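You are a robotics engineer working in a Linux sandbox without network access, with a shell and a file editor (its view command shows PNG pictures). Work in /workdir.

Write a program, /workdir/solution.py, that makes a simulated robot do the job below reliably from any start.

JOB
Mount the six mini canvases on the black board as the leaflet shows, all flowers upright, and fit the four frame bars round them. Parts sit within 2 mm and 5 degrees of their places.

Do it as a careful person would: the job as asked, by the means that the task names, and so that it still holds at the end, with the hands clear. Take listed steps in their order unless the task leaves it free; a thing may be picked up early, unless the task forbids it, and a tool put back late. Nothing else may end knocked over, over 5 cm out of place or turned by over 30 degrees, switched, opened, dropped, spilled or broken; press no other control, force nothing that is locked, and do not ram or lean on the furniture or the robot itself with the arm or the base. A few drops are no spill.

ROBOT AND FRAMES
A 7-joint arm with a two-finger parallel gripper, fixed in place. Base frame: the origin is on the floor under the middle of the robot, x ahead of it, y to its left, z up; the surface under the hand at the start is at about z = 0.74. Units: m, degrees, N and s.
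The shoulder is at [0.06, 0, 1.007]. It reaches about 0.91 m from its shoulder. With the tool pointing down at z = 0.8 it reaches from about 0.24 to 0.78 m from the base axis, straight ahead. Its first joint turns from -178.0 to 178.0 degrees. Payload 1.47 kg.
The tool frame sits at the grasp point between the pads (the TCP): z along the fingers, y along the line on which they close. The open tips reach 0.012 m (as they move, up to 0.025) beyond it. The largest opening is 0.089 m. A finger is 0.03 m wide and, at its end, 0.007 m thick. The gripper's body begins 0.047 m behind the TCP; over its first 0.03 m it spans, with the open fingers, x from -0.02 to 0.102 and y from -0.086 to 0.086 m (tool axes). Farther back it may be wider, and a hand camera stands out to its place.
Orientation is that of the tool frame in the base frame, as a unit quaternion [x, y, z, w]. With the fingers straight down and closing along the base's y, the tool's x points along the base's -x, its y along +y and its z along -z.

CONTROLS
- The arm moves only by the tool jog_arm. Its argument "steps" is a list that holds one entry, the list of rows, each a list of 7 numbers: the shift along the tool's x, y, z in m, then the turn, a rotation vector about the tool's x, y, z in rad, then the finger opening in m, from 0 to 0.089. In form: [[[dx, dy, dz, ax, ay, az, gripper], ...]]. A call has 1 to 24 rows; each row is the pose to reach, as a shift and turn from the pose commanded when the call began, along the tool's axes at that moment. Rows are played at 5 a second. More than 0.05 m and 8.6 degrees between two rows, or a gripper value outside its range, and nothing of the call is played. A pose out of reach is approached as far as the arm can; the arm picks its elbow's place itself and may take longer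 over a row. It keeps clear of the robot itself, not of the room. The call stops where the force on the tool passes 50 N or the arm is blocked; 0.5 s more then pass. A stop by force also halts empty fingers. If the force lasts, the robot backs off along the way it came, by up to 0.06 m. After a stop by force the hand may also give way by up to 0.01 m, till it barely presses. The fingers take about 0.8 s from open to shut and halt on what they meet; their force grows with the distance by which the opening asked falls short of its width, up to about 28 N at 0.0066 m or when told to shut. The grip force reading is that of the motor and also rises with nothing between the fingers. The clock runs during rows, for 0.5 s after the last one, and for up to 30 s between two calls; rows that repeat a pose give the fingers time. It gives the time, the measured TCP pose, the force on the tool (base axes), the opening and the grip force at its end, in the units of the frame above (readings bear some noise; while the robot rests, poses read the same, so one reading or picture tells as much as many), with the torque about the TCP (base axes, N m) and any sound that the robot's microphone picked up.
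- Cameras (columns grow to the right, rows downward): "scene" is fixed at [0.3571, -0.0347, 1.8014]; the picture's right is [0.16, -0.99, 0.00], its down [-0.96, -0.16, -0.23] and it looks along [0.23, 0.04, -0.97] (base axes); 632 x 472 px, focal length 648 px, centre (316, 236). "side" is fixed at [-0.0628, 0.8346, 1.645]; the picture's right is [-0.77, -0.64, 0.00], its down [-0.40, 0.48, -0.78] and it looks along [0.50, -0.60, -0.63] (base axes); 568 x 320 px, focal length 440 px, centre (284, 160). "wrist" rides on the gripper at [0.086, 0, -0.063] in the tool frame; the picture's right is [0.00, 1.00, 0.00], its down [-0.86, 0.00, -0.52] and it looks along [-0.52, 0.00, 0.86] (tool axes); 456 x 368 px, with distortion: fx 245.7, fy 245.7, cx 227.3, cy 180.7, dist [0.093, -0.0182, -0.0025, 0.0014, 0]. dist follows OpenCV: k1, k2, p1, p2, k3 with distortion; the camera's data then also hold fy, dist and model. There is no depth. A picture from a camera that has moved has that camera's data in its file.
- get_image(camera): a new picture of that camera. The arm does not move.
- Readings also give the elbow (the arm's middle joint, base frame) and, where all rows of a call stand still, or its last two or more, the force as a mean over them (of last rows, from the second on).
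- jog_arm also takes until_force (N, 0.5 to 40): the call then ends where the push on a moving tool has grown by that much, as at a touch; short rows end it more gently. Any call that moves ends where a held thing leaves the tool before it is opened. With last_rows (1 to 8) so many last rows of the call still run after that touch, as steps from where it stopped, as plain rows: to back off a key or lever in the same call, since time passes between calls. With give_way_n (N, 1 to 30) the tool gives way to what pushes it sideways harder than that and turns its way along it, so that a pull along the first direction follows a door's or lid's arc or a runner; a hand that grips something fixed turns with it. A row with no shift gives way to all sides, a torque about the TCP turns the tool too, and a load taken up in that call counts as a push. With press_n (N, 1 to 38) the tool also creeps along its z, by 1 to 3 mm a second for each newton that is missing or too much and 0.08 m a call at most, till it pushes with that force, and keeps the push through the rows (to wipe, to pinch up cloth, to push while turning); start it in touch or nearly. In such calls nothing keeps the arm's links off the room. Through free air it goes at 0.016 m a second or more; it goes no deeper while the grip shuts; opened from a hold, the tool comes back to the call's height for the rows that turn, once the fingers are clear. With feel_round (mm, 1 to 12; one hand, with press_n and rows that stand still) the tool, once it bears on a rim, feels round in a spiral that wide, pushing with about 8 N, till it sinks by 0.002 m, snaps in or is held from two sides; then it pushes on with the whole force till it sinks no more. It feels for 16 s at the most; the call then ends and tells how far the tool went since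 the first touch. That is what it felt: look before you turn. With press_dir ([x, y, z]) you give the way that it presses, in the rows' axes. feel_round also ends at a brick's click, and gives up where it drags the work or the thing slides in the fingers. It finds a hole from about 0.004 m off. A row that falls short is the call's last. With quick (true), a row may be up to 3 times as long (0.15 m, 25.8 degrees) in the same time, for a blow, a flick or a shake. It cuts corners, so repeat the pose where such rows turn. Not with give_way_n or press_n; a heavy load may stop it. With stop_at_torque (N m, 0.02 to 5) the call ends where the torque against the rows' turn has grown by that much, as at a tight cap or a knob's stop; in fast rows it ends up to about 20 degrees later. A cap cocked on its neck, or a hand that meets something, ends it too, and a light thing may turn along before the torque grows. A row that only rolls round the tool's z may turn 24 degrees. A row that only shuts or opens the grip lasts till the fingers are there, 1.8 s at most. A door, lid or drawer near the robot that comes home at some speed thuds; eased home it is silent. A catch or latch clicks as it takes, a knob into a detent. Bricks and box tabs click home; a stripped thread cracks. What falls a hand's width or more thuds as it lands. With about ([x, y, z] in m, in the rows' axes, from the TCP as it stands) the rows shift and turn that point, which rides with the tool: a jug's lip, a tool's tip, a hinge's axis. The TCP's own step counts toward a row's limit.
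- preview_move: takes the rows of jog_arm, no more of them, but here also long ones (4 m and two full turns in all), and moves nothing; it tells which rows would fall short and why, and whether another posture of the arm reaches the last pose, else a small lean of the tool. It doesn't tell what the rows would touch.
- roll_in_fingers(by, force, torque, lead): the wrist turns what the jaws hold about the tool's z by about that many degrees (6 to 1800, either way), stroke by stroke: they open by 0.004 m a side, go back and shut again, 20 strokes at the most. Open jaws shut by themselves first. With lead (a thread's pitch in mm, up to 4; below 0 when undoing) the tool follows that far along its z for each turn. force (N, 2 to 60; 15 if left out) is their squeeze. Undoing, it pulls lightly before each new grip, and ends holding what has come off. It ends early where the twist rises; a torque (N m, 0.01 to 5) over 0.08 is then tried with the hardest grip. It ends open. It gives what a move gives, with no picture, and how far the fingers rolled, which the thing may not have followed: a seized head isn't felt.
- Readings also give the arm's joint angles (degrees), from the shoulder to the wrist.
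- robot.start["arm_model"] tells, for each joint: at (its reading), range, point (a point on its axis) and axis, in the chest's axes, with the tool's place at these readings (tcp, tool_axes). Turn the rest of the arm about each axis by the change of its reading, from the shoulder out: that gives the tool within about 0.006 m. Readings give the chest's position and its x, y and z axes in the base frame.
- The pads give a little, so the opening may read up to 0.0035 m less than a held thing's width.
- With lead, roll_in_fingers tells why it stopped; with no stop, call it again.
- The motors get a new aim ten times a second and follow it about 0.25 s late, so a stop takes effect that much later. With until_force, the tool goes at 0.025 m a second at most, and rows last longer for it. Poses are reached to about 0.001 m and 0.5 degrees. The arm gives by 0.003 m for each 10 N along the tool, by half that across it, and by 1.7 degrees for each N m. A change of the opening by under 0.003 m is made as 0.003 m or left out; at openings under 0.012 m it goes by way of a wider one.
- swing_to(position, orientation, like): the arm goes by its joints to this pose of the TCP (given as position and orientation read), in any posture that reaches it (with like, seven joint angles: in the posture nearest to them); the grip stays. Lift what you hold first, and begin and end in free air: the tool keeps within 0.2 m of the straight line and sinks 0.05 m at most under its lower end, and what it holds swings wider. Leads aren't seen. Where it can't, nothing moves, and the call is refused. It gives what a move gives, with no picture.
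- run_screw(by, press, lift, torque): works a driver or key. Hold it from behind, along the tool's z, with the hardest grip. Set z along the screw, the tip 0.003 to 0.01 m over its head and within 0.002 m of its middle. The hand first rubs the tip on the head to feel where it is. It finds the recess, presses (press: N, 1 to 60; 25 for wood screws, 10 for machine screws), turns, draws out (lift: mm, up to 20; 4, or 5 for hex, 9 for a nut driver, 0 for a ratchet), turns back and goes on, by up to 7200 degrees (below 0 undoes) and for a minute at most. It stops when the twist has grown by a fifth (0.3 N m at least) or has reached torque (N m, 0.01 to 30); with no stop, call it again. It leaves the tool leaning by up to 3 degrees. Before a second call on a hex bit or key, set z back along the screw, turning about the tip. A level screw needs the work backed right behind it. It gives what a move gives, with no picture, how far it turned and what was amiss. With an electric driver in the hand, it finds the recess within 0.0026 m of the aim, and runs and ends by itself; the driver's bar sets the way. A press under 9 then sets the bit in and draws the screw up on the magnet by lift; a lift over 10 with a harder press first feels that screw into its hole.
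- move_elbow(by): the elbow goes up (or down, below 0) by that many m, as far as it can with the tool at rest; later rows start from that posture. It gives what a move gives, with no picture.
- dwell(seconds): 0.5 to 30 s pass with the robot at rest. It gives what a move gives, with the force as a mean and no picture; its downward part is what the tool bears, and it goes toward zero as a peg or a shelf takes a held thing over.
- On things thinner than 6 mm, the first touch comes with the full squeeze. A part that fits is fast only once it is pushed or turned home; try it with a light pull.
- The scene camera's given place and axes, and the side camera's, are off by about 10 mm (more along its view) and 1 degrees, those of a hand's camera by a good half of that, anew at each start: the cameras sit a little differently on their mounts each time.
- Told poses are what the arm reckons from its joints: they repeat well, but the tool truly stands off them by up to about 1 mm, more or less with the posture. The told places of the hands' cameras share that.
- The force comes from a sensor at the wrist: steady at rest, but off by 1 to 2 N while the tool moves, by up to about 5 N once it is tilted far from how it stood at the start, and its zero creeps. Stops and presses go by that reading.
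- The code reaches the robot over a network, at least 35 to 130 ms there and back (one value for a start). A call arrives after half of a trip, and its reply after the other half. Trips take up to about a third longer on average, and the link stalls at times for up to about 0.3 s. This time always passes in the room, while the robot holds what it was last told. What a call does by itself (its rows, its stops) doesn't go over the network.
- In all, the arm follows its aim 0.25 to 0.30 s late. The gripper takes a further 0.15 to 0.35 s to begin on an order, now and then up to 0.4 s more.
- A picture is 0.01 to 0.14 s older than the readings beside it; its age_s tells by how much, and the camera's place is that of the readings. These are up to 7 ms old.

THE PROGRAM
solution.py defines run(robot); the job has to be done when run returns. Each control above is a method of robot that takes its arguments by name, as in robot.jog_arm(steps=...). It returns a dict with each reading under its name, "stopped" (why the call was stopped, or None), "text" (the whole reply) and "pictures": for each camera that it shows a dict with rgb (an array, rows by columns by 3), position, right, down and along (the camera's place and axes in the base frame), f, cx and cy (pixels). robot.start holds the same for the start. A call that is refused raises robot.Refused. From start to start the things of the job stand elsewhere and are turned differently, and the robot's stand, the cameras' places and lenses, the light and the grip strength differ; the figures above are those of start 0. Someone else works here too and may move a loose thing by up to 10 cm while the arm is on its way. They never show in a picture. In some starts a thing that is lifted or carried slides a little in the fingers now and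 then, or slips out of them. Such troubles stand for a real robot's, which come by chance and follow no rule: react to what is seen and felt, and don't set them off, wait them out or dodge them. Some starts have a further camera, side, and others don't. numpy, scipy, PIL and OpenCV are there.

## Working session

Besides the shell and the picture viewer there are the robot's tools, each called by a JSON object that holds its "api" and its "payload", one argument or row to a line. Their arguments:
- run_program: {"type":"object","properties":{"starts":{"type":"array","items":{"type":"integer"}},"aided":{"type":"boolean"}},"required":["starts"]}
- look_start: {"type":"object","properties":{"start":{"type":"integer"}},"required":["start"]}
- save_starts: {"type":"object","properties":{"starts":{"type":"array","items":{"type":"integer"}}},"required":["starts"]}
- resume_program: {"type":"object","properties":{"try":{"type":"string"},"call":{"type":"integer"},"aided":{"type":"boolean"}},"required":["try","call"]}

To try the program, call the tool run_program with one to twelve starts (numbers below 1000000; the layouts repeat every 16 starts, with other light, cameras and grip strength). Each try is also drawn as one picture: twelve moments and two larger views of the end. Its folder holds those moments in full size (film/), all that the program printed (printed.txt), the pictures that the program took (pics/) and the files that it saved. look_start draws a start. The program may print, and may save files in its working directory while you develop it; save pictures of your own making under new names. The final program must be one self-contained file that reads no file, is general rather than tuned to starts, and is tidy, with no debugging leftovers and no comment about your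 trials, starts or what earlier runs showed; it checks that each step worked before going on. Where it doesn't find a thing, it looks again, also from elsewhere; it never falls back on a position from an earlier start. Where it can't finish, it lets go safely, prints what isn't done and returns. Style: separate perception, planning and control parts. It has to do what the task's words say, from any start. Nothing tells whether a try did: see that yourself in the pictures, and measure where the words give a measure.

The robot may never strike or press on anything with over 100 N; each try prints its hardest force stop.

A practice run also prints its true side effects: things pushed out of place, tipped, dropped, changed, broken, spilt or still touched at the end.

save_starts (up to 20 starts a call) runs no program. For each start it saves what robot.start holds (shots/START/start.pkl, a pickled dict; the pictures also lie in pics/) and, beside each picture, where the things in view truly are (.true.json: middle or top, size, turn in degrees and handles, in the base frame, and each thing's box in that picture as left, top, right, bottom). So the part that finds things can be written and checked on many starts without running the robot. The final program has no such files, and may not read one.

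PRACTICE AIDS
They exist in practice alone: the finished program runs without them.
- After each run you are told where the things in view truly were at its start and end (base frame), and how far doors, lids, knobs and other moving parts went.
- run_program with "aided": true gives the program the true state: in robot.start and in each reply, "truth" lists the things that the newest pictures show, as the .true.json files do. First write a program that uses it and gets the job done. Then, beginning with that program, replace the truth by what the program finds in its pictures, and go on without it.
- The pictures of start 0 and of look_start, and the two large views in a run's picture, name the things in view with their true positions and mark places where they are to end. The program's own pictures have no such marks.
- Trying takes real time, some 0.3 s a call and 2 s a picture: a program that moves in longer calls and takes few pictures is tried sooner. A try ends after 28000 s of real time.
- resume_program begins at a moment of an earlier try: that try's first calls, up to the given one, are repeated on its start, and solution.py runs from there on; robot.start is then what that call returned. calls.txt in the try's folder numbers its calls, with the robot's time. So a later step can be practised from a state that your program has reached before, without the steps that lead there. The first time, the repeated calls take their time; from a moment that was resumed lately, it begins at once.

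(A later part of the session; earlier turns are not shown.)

View /workdir/view/a.png

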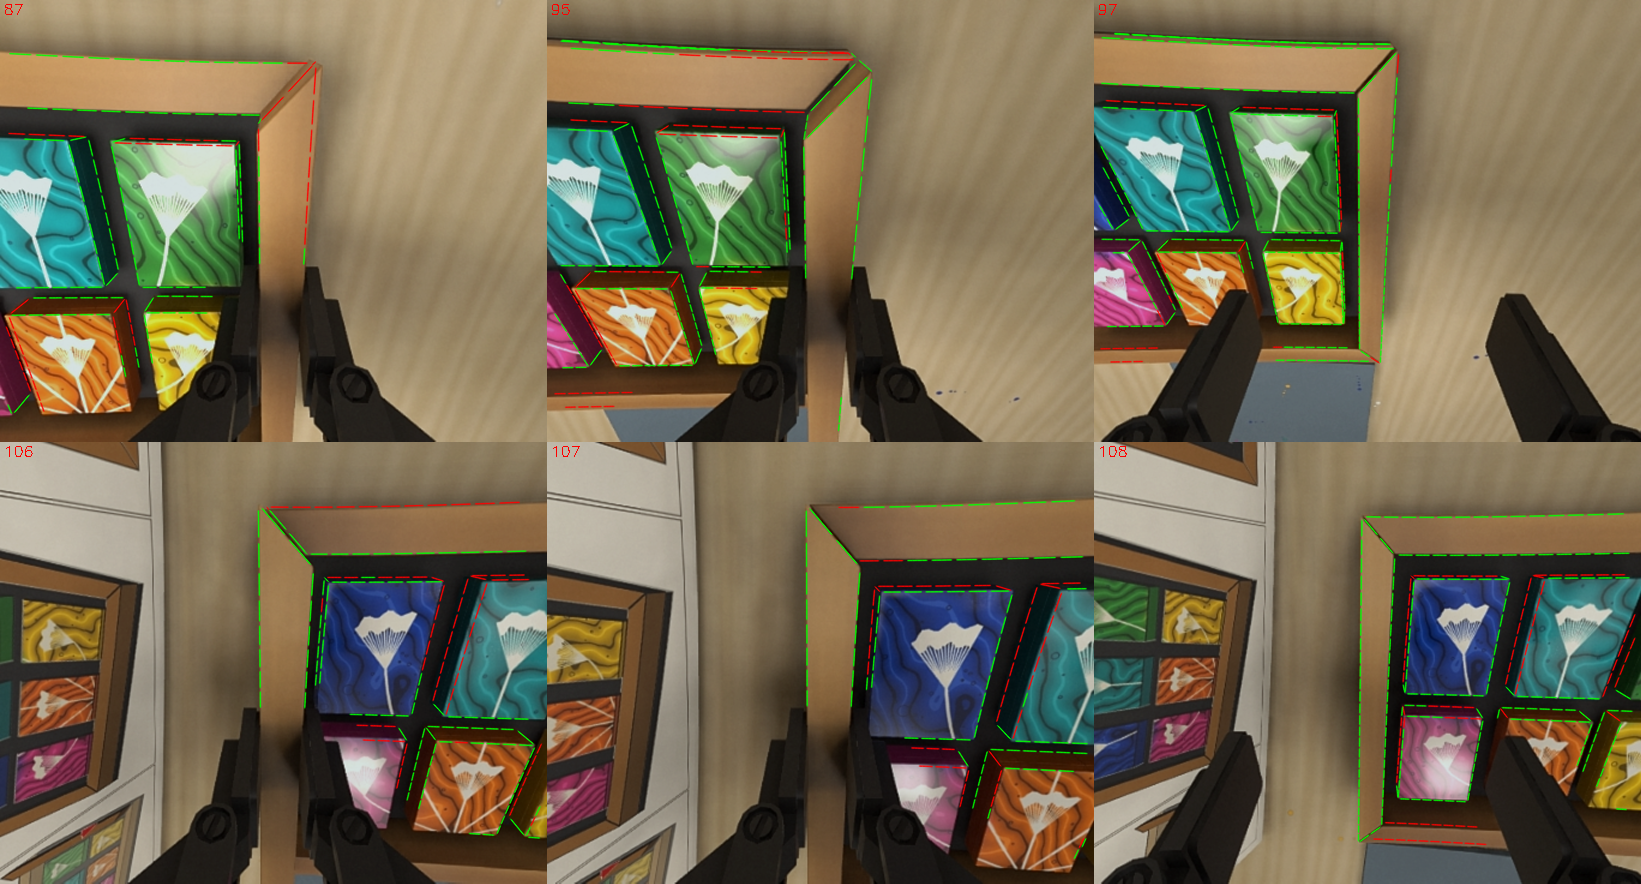

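```bash
cd /workdir; wc -l src/*.py; cat src/10_kit.py src/20_perception.py
```

```text
  342 src/10_kit.py
  279 src/20_perception.py
  288 src/30_detection.py
  112 src/35_scene.py
  242 src/40_planning.py
   84 src/50_control.py
  382 src/60_job.py
 1729 total
"""Mounts six mini canvases on a backing board and fits the four frame bars round them.

Sections: geometry, the kit and the hand, perception, planning, control, the job.
Poses are 4 x 4 matrices; lengths are in metres and angles in degrees unless named otherwise.
"""
import collections
import functools
import itertools

import cv2
import numpy as np
from scipy.ndimage import gaussian_filter1d
from scipy.spatial.transform import Rotation


# ======================================================================================
# Geometry
# ======================================================================================

def pose(rotation=np.eye(3), place=(0.0, 0.0, 0.0)):
    matrix = np.eye(4)
    matrix[:3, :3], matrix[:3, 3] = rotation, place
    return matrix


def shift(x=0.0, y=0.0, z=0.0):
    return pose(place=(x, y, z))


def turn(axis, degrees):
    return pose(Rotation.from_euler(axis, degrees, degrees=True).as_matrix())


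def twist(step):
    """The pose for a shift and a rotation vector in radians."""
    return pose(Rotation.from_rotvec(step[3:6]).as_matrix(), step[:3])


def untwist(matrix):
    return np.r_[matrix[:3, 3], Rotation.from_matrix(matrix[:3, :3]).as_rotvec()]


def invert(matrix):
    return pose(matrix[:3, :3].T, -matrix[:3, :3].T @ matrix[:3, 3])


def carry(matrix, points):
    return np.asarray(points) @ matrix[:3, :3].T + matrix[:3, 3]


def carry_planes(matrix, planes):
    normals = planes[..., :3] @ matrix[:3, :3].T
    return np.concatenate([normals, (planes[..., 3] + normals @ matrix[:3, 3])[..., None]], -1)


def down(yaw, pitch=0.0):
    """The tool with its fingers down and its x axis heading along yaw; pitch leans the fingers that way."""
    return turn('z', yaw) @ turn('x', 180) @ turn('y', pitch)


def level(matrix):
    return shift(*matrix[:3, 3]) @ turn('z', heading(matrix))


def wrap(degrees):
    return (degrees + 180.0) % 360.0 - 180.0


def bearing(vector):
    return np.degrees(np.arctan2(vector[1], vector[0]))


def heading(matrix):
    return bearing(matrix[:3, 0])


def lean(matrix):
    """The angle between a pose's z axis and straight up."""
    return np.degrees(np.arccos(np.clip(matrix[2, 2], -1.0, 1.0)))


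def apart(first, second):
    """The distance and the angle between two poses."""
    step = untwist(invert(first) @ second)
    return np.linalg.norm(step[:3]), np.degrees(np.linalg.norm(step[3:]))


def between(start, end, pace, turn_pace):
    """Evenly spaced poses on the straight way from start to end, the end included."""
    distance, angle = apart(start, end)
    count = int(max(distance / pace, angle / turn_pace)) + 1
    step = untwist(invert(start) @ end)
    return [start @ twist(step * (k + 1) / count) for k in range(count)]


def ramp(value, low, high):
    return np.clip((value - low) / (high - low), 0.0, 1.0)


def spread(x, y, z, roll, pitch, yaw):
    """Standard deviations of a pose, given in millimetres and degrees."""
    return np.r_[np.array([x, y, z]) / 1000.0, np.radians([roll, pitch, yaw])]


def lattice(xs, ys, zs):
    return np.array(list(itertools.product(xs, ys, zs)), float)


def rectangle(length, width, x=0.0, y=0.0):
    return np.array([[-1, -1], [1, -1], [1, 1], [-1, 1]]) * [length / 2, width / 2] + [x, y]


def octagon(width, x, y):
    angles = np.arange(8) * np.pi / 4
    return np.c_[np.cos(angles), np.sin(angles)] * width / 2 / np.cos(np.pi / 8) + [x, y]


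class Prism:
    """A convex solid: an anticlockwise outline drawn out along z, then put in its place."""

    MOST_FACES = 10

    def __init__(self, outline, bottom, top, place=np.eye(4)):
        outline = np.asarray(outline, float)
        n = len(outline)
        sides = np.roll(outline, -1, 0) - outline
        normals = np.c_[sides[:, 1], -sides[:, 0], np.zeros(n)] / np.linalg.norm(sides, axis=1)[:, None]
        planes = np.vstack([np.c_[normals, (normals[:, :2] * outline).sum(1)], [0, 0, 1, top], [0, 0, -1, -bottom]])
        self.planes = carry_planes(place, planes[np.minimum(np.arange(self.MOST_FACES), n + 1)])
        self.corners = carry(place, np.vstack([np.c_[outline, np.full(n, z)] for z in (top, bottom)]))
        self.edges = [edge for i, j in zip(range(n), np.roll(range(n), -1))
                      for edge in ((i, j, i, n), (j + n, i + n, i, n + 1), (j, j + n, i, j))]

    def outline_points(self, pitch):
        runs = []
        for a, b, _, _ in self.edges:
            count = int(np.linalg.norm(self.corners[b] - self.corners[a]) / pitch) + 2
            runs.append(np.linspace(self.corners[a], self.corners[b], count))
        return np.vstack(runs)


def distance_outside(points, planes):
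    """For each point, a lower bound of its distance from the nearest solid; below 0 inside one."""
    if not len(planes):
        return np.ones(len(points))
    heights = points @ planes[..., :3].reshape(-1, 3).T - planes[..., 3].ravel()
    return heights.reshape(len(points), *planes.shape[:2]).max(2).min(1)


def shadowed(points, planes, margin):
    """Which points a solid, grown by the margin, hides from an eye at the origin."""
    slope = np.einsum('nk,sfk->nsf', points, planes[..., :3])
    slope[slope == 0] = 1e-12
    crossing = (planes[..., 3] + margin) / slope
    enter = np.where(slope < 0, crossing, -np.inf).max(2)
    leave = np.where(slope > 0, crossing, np.inf).min(2)
    return ((enter < leave) & (enter < 1) & (leave > 0)).any(1)


class Shape:
    """Solids, with their edges cut into short pieces that can be looked for in a picture."""

    PIECE = 0.008
    SAMPLES = 5
    LISTS = ('points', 'faces', 'spans', 'weights', 'paints', 'planes', 'wire')

    def __init__(self, **lists):
        self.__dict__.update(lists)

    @classmethod
    def of(cls, prism, paint, rim=1.0, crease=1.0, trim=0.0015):
        """Rim and crease weigh an edge when it is part of the outline, and when it lies inside it."""
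        points, faces, spans = [], [], []
        for a, b, *pair in prism.edges:
            start, end = prism.corners[a], prism.corners[b]
            length = np.linalg.norm(end - start)
            direction = (end - start) / length
            cut = min(trim, 0.3 * length)
            count = max(1, round((length - 2 * cut) / cls.PIECE))
            steps = np.linspace(cut, length - cut, count * cls.SAMPLES).reshape(count, cls.SAMPLES, 1)
            points.append(start + steps * direction)
            faces += [prism.planes[pair]] * count
            on_face = [np.abs(prism.corners @ face[:3] - face[3]) < 1e-6 for face in prism.planes[pair]]
            across = np.linalg.norm(np.cross(prism.corners - start, direction), axis=1)
            spans += [[across[chosen].max() for chosen in on_face]] * count
        return cls(points=np.vstack(points), faces=np.array(faces), spans=np.array(spans),
                   weights=np.tile([rim, crease], (len(faces), 1)), paints=np.tile(paint, (len(faces), 1)),
                   planes=prism.planes[None], wire=prism.outline_points(0.008))

    @classmethod
    def join(cls, shapes):
        return cls(**{name: np.concatenate([getattr(shape, name) for shape in shapes]) for name in cls.LISTS})

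    def placed(self, matrix, weight=1.0):
        return Shape(points=carry(matrix, self.points), faces=carry_planes(matrix, self.faces), spans=self.spans,
                     weights=self.weights * weight, paints=self.paints,
                     planes=carry_planes(matrix, self.planes), wire=carry(matrix, self.wire))


# ======================================================================================
# The kit and the hand
# ======================================================================================

# A paint is a hue, its tolerance, and the saturations at which a colour fails and passes as it.
# They hold once a picture is balanced so that the table top has TABLE_COLOUR.
TABLE_COLOUR = np.array([0.70, 0.62, 0.48])
PAINTS = {
    'blue': (227, 22, 0.22, 0.40), 'teal': (182, 18, 0.12, 0.30), 'green': (119, 35, 0.15, 0.35),
    'pink': (332, 22, 0.12, 0.30), 'orange': (22, 9, 0.45, 0.68), 'yellow': (45, 7, 0.38, 0.60),
    'bar': (29, 8, 0.34, 0.45), 'dowel': (36, 15, 0.15, 0.28), 'slab': (0, 1e4, 0.26, 0.16),
    'mat': (202, 35, 0.05, 0.11), 'table': (38, 10, 0.12, 0.20),
}

TABLE_GUESS = 0.74
MAT = 0.006
SLAB = (0.237, 0.211, 0.014)
BLOCK = (0.028, 0.048, 0.0128)
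DOWEL = (0.0057, 0.0083)
CANVAS = (0.0495, 0.0695, 0.0134)
CANVAS_SEAT = 0.0038
BAR_WIDTH, BAR_HEIGHT = 0.016, 0.030
BAR_LENGTH = {'long': 0.237, 'short': 0.211}
HOLE_OFFSET = {'long': 0.080, 'short': 0.060}

# The leaflet's steps, and the places on the board (origin: the middle of its top; y: up the picture).
# A canvas has its origin in its middle and y towards the blossom; a bar has y towards its outer face.
CANVAS_ROWS = (('blue', 'teal', 'green'), ('pink', 'orange', 'yellow'))
COLOURS = CANVAS_ROWS[0] + CANVAS_ROWS[1]
STEPS = CANVAS_ROWS + (('long', 'long'), ('short', 'short'))
CELLS = {colour: (0.066 * (column - 1), 0.043 * (1 - 2 * row))
         for row, colours in enumerate(CANVAS_ROWS) for column, colour in enumerate(colours)}
SEATS = {colour: [shift(x, y, CANVAS_SEAT + CANVAS[2] / 2)] for colour, (x, y) in CELLS.items()}
SEATS['long'] = [turn('z', side) @ shift(0, 0.098, BAR_HEIGHT / 2) for side in (0, 180)]
SEATS['short'] = [turn('z', side) @ shift(0, 0.111, BAR_HEIGHT / 2) for side in (90, -90)]
DOWELS = [carry(seat, (end * HOLE_OFFSET[kind], 0, 0))[:2]
          for kind in BAR_LENGTH for seat in SEATS[kind] for end in (-1, 1)]


def bar_prism(length):
    outer, inner, side = length / 2, length / 2 - BAR_WIDTH, BAR_WIDTH / 2
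    return Prism([(-inner, -side), (inner, -side), (outer, side), (-outer, side)], -BAR_HEIGHT / 2, BAR_HEIGHT / 2)


SHAPES = {colour: Shape.of(Prism(rectangle(*CANVAS[:2]), -CANVAS[2] / 2, CANVAS[2] / 2), PAINTS[colour], crease=0.6)
          for colour in COLOURS}
SHAPES.update({kind: Shape.of(bar_prism(length), PAINTS['bar']) for kind, length in BAR_LENGTH.items()})
SLAB_SHAPE = Shape.of(Prism(rectangle(*SLAB[:2]), -SLAB[2], 0), PAINTS['slab'], crease=0.0)
BLOCK_SHAPES = [Shape.of(Prism(rectangle(*BLOCK[:2], x, y), 0, BLOCK[2]), PAINTS['dowel'], crease=0.0, trim=0.003)
                for x, y in CELLS.values()]
DOWEL_SHAPES = [Shape.of(Prism(octagon(DOWEL[0], x, y), 0, DOWEL[1]), PAINTS['dowel'], rim=2.0, crease=0.0)
                for x, y in DOWELS]
BARE_BOARD = Shape.join([SLAB_SHAPE] + BLOCK_SHAPES + DOWEL_SHAPES)

LEAFLET = (0.42, 0.193, 0.265)
LEAFLET_LEAN = 26.0
ACROSS_X = pose(np.array([[0, 0, 1], [1, 0, 0], [0, 1, 0]]))
WIDE_OPEN = 0.089
PAD_WIDTH = 0.030


def leaflet_prism(foot):
    """The leaflet, from the middle of its front foot edge (x along that edge, y towards its back)."""
    width, depth, height = LEAFLET
    side = [(0, 0), (depth, 0), (depth, height), (height * np.tan(np.radians(LEAFLET_LEAN)), height)]
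    return Prism(side, -width / 2, width / 2, foot @ ACROSS_X)


def tip_reach(opening):
    """How far the finger tips stand beyond the TCP."""
    return np.interp(opening, [0.0, 0.03, 0.04, 0.05, 0.06, 0.075, 0.089],
                     [0.025, 0.025, 0.024, 0.0228, 0.021, 0.017, 0.012])


def finger_prisms(opening):
    """Tip, finger and linkage of either side, in the tool frame."""
    inner, tip = opening / 2, tip_reach(opening)
    knee = 0.064 + 0.25 * opening
    sides = [([(inner, tip - 0.008), (inner + 0.007, tip - 0.008), (inner + 0.007, tip), (inner, tip)], 0.015),
             ([(inner, tip - 0.045), (inner + 0.013, tip - 0.045), (inner + 0.011, tip - 0.008),
               (inner, tip - 0.008)], 0.015),
             ([(0.01, -0.08), (knee, -0.08), (knee, -0.045), (inner + 0.013, tip - 0.040),
               (inner, tip - 0.040)], 0.017)]
    return [Prism(side, -half, half, turn('z', angle) @ ACROSS_X) for side, half in sides for angle in (0, 180)]


HAND_BODY = [Prism(rectangle(0.076, 0.104), -0.20, -0.047), Prism(rectangle(0.05, 0.07, -0.035), -0.125, -0.075),
             Prism(rectangle(0.08, 0.036, 0.068), -0.11, -0.045), Prism(octagon(0.14, 0, 0), -0.32, -0.16)]


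@functools.lru_cache
def hand_solids(millimetres):
    """Points on the hand and its faces in the tool frame, at an opening."""
    fingers = finger_prisms(millimetres / 1000)
    points = [prism.outline_points(0.006) for prism in fingers] + [prism.outline_points(0.02) for prism in HAND_BODY]
    return np.vstack(points), np.array([prism.planes for prism in fingers + HAND_BODY])


def is_bar(kind):
    return kind in BAR_LENGTH


def part_name(kind):
    return f'{kind} frame bar' if is_bar(kind) else f'{kind} canvas'


class Part:
    """A canvas or a bar: where it was last seen and, once it is fitted, its seat on the board."""

    def __init__(self, kind, place, support=1.0):
        self.kind, self.pose, self.support = kind, place, support
        self.shape = SHAPES[kind]
        self.seat = None

    @property
    def planes(self):
        return carry_planes(self.pose, self.shape.planes)

    @property
    def wire(self):
        return carry(self.pose, self.shape.wire)

    @property
    def is_upright(self):
        return lean(self.pose) < 45

    def rest(self):
        """The quarter turn that brings the part's uppermost face to z, and its size in those axes."""
        turns = [turn('x', angle) for angle in (0, 90, 180, -90)] + [turn('y', angle) for angle in (90, -90)]
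        best = min(turns, key=lambda option: lean(self.pose @ option))
        return best, np.abs(np.ptp(self.shape.wire, axis=0) @ best[:3, :3])

    def raised(self, height):
        """A shift away from the face on which the part rests."""
        return shift(*(self.pose @ self.rest()[0])[:3, 2] * height)

    def distance(self, other):
        return min(distance_outside(self.wire, other.planes).min(), distance_outside(other.wire, self.planes).min())

    def overlaps(self, other):
        return distance_outside(carry(self.pose, self.shape.wire * [0.9, 0.5, 0.5]), other.planes).min() < -0.001


# ======================================================================================
# Perception: pictures and edge fitting
# ======================================================================================

NO_SOLIDS = np.zeros((0, Prism.MOST_FACES, 4))
Pieces = collections.namedtuple('Pieces', 'points pixels normals weights paints is_rim')
Fit = collections.namedtuple('Fit', 'pose score support')


def to_hsv(rgb):
    return cv2.cvtColor(np.ascontiguousarray(np.maximum(rgb, 0), np.float32), cv2.COLOR_RGB2HSV)


def likeness(hsv, paint):
    """How well colours pass as a paint, from 0 to 1."""
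    hue, tolerance, fails, passes = np.moveaxis(np.asarray(paint, np.float32), -1, 0)
    return np.exp(-(wrap(hsv[..., 0] - hue) / tolerance) ** 4) * ramp(hsv[..., 1], fails, passes)


def contrast_features(rgb):
    """Channels in which changes of colour count more than changes of shade."""
    red, green, blue = np.moveaxis(np.log(np.maximum(rgb, 0) + 0.07), -1, 0)
    return np.stack([red - green, 0.7 * (blue - green), 0.2 * (red + green + blue)], -1)


def sample(image, pixels):
    grid = pixels.reshape(len(pixels), -1, 2).astype(np.float32)
    values = cv2.remap(image, grid[..., 0], grid[..., 1], cv2.INTER_LINEAR, borderMode=cv2.BORDER_REPLICATE)
    return values.reshape(pixels.shape[:-1] + image.shape[2:])


class Camera:
    """The wrist camera: its lens, its colour balance and its place on the tool."""

    def __init__(self, shot, tool):
        self.focal = np.array([shot['f'], shot.get('fy', shot['f'])])
        self.centre = np.array([shot['cx'], shot['cy']])
        self.distortion = np.array(shot.get('dist', np.zeros(5)), float)
        self.size = np.array(shot['rgb'].shape[1::-1])
        axes = Rotation.from_matrix(np.column_stack([shot['right'], shot['down'], shot['along']])).as_matrix()
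        self.mount = invert(tool) @ pose(axes, shot['position'])
        self.mount_doubt = 0.010
        rgb = shot['rgb'].astype(np.float32) / 255
        hue, saturation, value = np.moveaxis(to_hsv(rgb), -1, 0)
        table = (hue > 15) & (hue < 70) & (saturation > 0.12) & (saturation < 0.5) & (value > 0.3)
        self.balance = TABLE_COLOUR / np.median(rgb[table], 0) if table.mean() > 0.05 else np.ones(3)

    def project(self, points):
        depth = np.maximum(points[..., 2], 1e-3)
        x, y = np.clip(points[..., 0] / depth, -1.4, 1.4), np.clip(points[..., 1] / depth, -1.4, 1.4)
        k1, k2, p1, p2, k3 = self.distortion
        r2 = x * x + y * y
        radial = 1 + r2 * (k1 + r2 * (k2 + r2 * k3))
        return np.stack([x * radial + 2 * p1 * x * y + p2 * (r2 + 2 * x * x),
                         y * radial + p1 * (r2 + 2 * y * y) + 2 * p2 * x * y], -1) * self.focal + self.centre

    def covers(self, pixels, border):
        return ((pixels >= border) & (pixels <= self.size - 1 - border)).all(-1)


class Picture:
    """A wrist picture, with the tool's pose and opening at the time."""

    def __init__(self, shot, camera, tool, opening):
        self.camera, self.tool, self.opening = camera, tool, opening
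        self.rgb = (shot['rgb'] * camera.balance / 255).astype(np.float32)
        self.hsv = to_hsv(cv2.GaussianBlur(self.rgb, (0, 0), 0.7))
        self.fingers = np.array([prism.planes for prism in finger_prisms(opening)])
        smooth = cv2.GaussianBlur(contrast_features(self.rgb), (0, 0), 0.9)
        dy, dx = np.gradient(smooth, axis=(0, 1))
        self.gradients = np.stack([(dx * dx).sum(2), (dx * dy).sum(2), (dy * dy).sum(2)], -1)

    @property
    def eye(self):
        return self.tool @ self.camera.mount

    def pixels(self, points):
        return self.camera.project(carry(invert(self.eye), points))

    def sees(self, points, solids=NO_SOLIDS, border=3):
        """Which points are in the picture and behind neither a finger nor one of the solids."""
        to_eye = invert(self.eye)
        local = carry(to_eye, points)
        seen = self.camera.covers(self.camera.project(local), border) & (local[:, 2] > 0.02)
        fingers = carry_planes(invert(self.camera.mount), self.fingers)
        seen[seen] = ~shadowed(local[seen], fingers, self.camera.mount_doubt)
        if len(solids):
            seen[seen] = ~shadowed(local[seen], carry_planes(to_eye, solids), 0.001)
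        return seen

    def pieces(self, shape, place, solids, border=4):
        """The pieces of a shape's edges that this picture should show."""
        to_eye = invert(self.eye) @ place
        eye = invert(to_eye)[:3, 3]
        above = shape.faces[..., :3] @ eye - shape.faces[..., 3]
        facing = (above > 0).sum(1)
        weights = np.where(facing == 2, shape.weights[:, 1], shape.weights[:, 0]) * (facing > 0)
        middles = shape.points.mean(1)
        face_pixels = above * shape.spans * self.camera.focal[0] / ((middles - eye) ** 2).sum(1)[:, None]
        weights = weights * np.where(((face_pixels > 0.6) & (face_pixels < 2.5)).any(1), 0.3, 1.0)
        keep = np.nonzero(weights > 0)[0]
        for end in (0, -1):
            keep = keep[self.sees(carry(place, shape.points[keep, end]), solids, border)]
        if len(shape.planes) > 1:
            keep = keep[~shadowed(carry(to_eye, middles[keep]), carry_planes(to_eye, shape.planes), -0.0003)]
        pixels = self.camera.project(carry(to_eye, shape.points[keep]))
        run = pixels[:, -1] - pixels[:, 0]
        length = np.linalg.norm(run, axis=1) + 1e-9
        normals = run[:, ::-1] * [1, -1] / length[:, None]
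        inward = self.camera.project(carry(to_eye, middles[keep] - 1e-4 * shape.faces[keep, :, :3].sum(1)))
        outward = ((inward - self.camera.project(carry(to_eye, middles[keep]))) * normals).sum(1) < 0
        return Pieces(middles[keep], pixels, np.where(outward[:, None], normals, -normals),
                      weights[keep] * np.minimum(length / 6, 1), shape.paints[keep], facing[keep] == 1)

    def edge_offsets(self, pieces, reach):
        """How many pixels along its normal each piece's edge lies, and how clear that edge is."""
        step, side = 0.5, 5
        offsets = np.arange(-round(reach / step) - side, round(reach / step) + side + 1) * step
        rows = np.arange(len(pieces.points))
        lines = pieces.pixels[:, :, None] + pieces.normals[:, None, None] * offsets[:, None]
        profile = sample(self.rgb, lines).mean(1)
        slope = np.linalg.norm(gaussian_filter1d(contrast_features(profile), 1.7, 1, 1, mode='nearest'), axis=2) / step
        like = gaussian_filter1d(likeness(to_hsv(profile), pieces.paints[:, None]), 1.5, 1, mode='nearest')
        inside, outside = np.roll(like, 4, 1), np.roll(like, -4, 1)
        rim = np.where(pieces.is_rim[:, None], 1 - 0.5 * outside, 0.4 + 0.4 * outside)
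        clarity = slope * (0.3 + 0.7 * inside) * rim
        peaks = (slope >= np.roll(slope, 1, 1)) & (slope >= np.roll(slope, -1, 1)) & (np.abs(offsets) <= reach)
        best = np.argmax(np.sqrt(clarity) * peaks * np.exp(-0.5 * (offsets / reach) ** 2), 1)
        found = peaks[rows, best]
        best = np.clip(best, side, len(offsets) - 1 - side)
        jump = profile[rows, best + 4] - profile[rows, best - 4]
        rise = gaussian_filter1d((profile * jump[:, None]).sum(2), 1.3, 1, 1, mode='nearest')
        top = best + np.argmax(rise[rows[:, None], best[:, None] + np.arange(-2, 3)], 1) - 2
        before, at, after = (rise[rows, top + k] for k in (-1, 0, 1))
        fine = np.clip((before - after) / np.minimum(2 * (before - 2 * at + after), -1e-12), -0.5, 0.5)
        return offsets[top] + fine * step, clarity[rows, best] * found

    def edge_evidence(self, pieces, places):
        """For many poses at once: how much of an edge there is under the pieces."""
        to_eye = invert(self.eye) @ places
        local = np.einsum('pij,nj->pni', to_eye[:, :3, :3], pieces.points) + to_eye[:, None, :3, 3]
        xx, xy, yy = np.moveaxis(sample(self.gradients, self.camera.project(local)), -1, 0)
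        nx, ny = pieces.normals.T
        across = np.maximum(xx * nx * nx + 2 * xy * nx * ny + yy * ny * ny, 0)
        edge = np.maximum(np.sqrt(across) - 1.5 * np.sqrt(np.maximum(xx + yy - across, 0)), 0)
        return (edge / (edge + 0.04) - 0.3) @ pieces.weights


def match_edges(picture, shape, place, solids, reach):
    """Pairs a shape's pieces with edges; gives the pieces, the lines they belong on, and the trust in each."""
    pieces = picture.pieces(shape, place, solids)
    if not len(pieces.points):
        return pieces, np.zeros(0), np.zeros(0)
    offsets, clarity = picture.edge_offsets(pieces, reach)
    lines = (pieces.pixels.mean(1) * pieces.normals).sum(1) + offsets
    return pieces, lines, ramp(clarity, 0.010, 0.035)


def edge_errors(camera, to_eye, match):
    pieces, lines, _ = match
    return (camera.project(carry(to_eye, pieces.points)) * pieces.normals).sum(1) - lines


def robust_solve(errors, weights, guess, sigma, scale):
    """Minimises weighted pixel errors, discounting those beyond the scale, with a prior about zero."""
    for _ in range(3):
        now = errors(guess)
        slopes = np.array([errors(guess + 1e-6 * unit) - now for unit in np.eye(len(guess))]).T / 1e-6
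        trust = weights / (1 + (now / scale) ** 2) / (1.5 * scale) ** 2
        normal = slopes.T @ (slopes * trust[:, None]) + np.diag(sigma ** -2.0)
        guess = guess - np.linalg.solve(normal, slopes.T @ (trust * now) + guess / sigma ** 2)
    return guess


def rate(shape, place, pictures, solids=NO_SOLIDS):
    """Scores a pose by the edges that bear it out against those that are missing."""
    borne, total = 0.0, 1e-9
    for picture in pictures:
        match = match_edges(picture, shape, place, solids, 2.0)
        errors = edge_errors(picture.camera, invert(picture.eye) @ place, match)
        borne += (match[0].weights * match[2] * ramp(np.abs(errors), 1.8, 0.7)).sum()
        total += match[0].weights.sum()
    return Fit(place, 2 * borne - total, borne / total if total > 4 else 0.0)


def fit(shape, start, pictures, sigma, solids=NO_SOLIDS, reaches=(5, 3, 2, 1.5), prior=None):
    """Moves a shape from its start until its edges lie on those in the pictures."""
    prior = start if prior is None else prior
    step = untwist(invert(prior) @ start)
    views = [invert(picture.eye) @ prior for picture in pictures]
    camera = pictures[0].camera
    for reach in reaches:
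        matches = [match_edges(picture, shape, prior @ twist(step), solids, reach) for picture in pictures]
        weights = np.concatenate([match[0].weights * match[2] for match in matches])

        def errors(guess):
            moved = twist(guess)
            return np.concatenate([edge_errors(camera, view @ moved, match) for view, match in zip(views, matches)])

        step = robust_solve(errors, weights, step, sigma, reach / 3)
    return rate(shape, prior @ twist(step), pictures, solids)


def sweep(shape, start, steps, pictures, solids=NO_SOLIDS, only=None):
    """Tries many small moves of a shape; gives the poses and their evidence, the best first."""
    moves = np.tile(np.eye(4), (len(steps), 1, 1))
    moves[:, :3, :3], moves[:, :3, 3] = Rotation.from_rotvec(steps[:, 3:]).as_matrix(), steps[:, :3]
    places = start @ moves
    evidence = np.zeros(len(places))
    for picture in pictures:
        pieces = picture.pieces(shape, start, solids)
        if only is not None:
            pieces = Pieces(*(values[only(pieces.points)] for values in pieces))
        if len(pieces.points):
            evidence += picture.edge_evidence(pieces, places)
    order = np.argsort(-evidence)
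    return places[order], evidence[order]


def steps_of(x=(0,), y=(0,), z=(0,), roll=(0,), pitch=(0,), yaw=(0,)):
    """Every combination of these shifts in millimetres and turns in degrees."""
    return np.array(list(itertools.product(x, y, z, roll, pitch, yaw)), float) * spread(1, 1, 1, 1, 1, 1)


def distinct(places, count, distance=0.003, angle=3.0):
    """The first few poses that differ from each other."""
    chosen = []
    for place in places[:200]:
        if all(np.any(np.array(apart(place, other)) > (distance, angle)) for other in chosen):
            chosen.append(place)
            if len(chosen) == count:
                break
    return chosen


def track(shape, start, pictures, sigma, solids, steps):
    """Fits a shape from where it was, and from the best of the steps round that place if it may have moved."""
    fits = [fit(shape, start, pictures, sigma, solids)]
    if fits[0].support < 0.9:
        starts = distinct(sweep(shape, start, steps, pictures, solids)[0], 3)
        fits += [fit(shape, place, pictures, sigma, solids) for place in starts]
    return best_of(fits)


def best_of(fits):
    return max(fits, key=lambda found: found.score, default=Fit(None, -np.inf, 0.0))


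def calibrate(pictures, sightings):
    """Finds the camera's true mount from pictures of the board; gives the board's pose.

    A sighting is the board's pose in one picture's camera frame.
    """
    camera = pictures[0].camera
    told = camera.mount
    board = level(pictures[-1].eye @ sightings[-1])
    sigma = np.r_[spread(8, 8, 8, 1, 1, 1), spread(30, 30, 15, 0.2, 0.2, 5),
                  np.tile(spread(0.2, 0.2, 0.2, 0.06, 0.06, 0.06), len(pictures))]

    def views(guess):
        mount, place = told @ twist(guess[:6]), board @ twist(guess[6:12])
        return [invert(picture.tool @ twist(slack) @ mount) @ place
                for picture, slack in zip(pictures, guess[12:].reshape(-1, 6))]

    guess = np.zeros(len(sigma))
    matches = [match_edges(picture, BARE_BOARD, picture.eye @ sighting, NO_SOLIDS, 1.5)
               for picture, sighting in zip(pictures, sightings)]
    weights = np.concatenate([match[0].weights * match[2] for match in matches])

    def errors(values):
        return np.concatenate([edge_errors(camera, view, match) for view, match in zip(views(values), matches)])

    for scale in (10.0, 2.0, 0.5):
        guess = robust_solve(errors, weights, guess, sigma, scale)
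    slack = np.abs(guess[12:].reshape(-1, 6)[:, :3]).max()
    misfit = np.average(np.minimum(np.abs(errors(guess)), 2), weights=weights + 1e-9)
    return told @ twist(guess[:6]), board @ twist(guess[6:12]), slack < 0.0012 and misfit < 0.6
```

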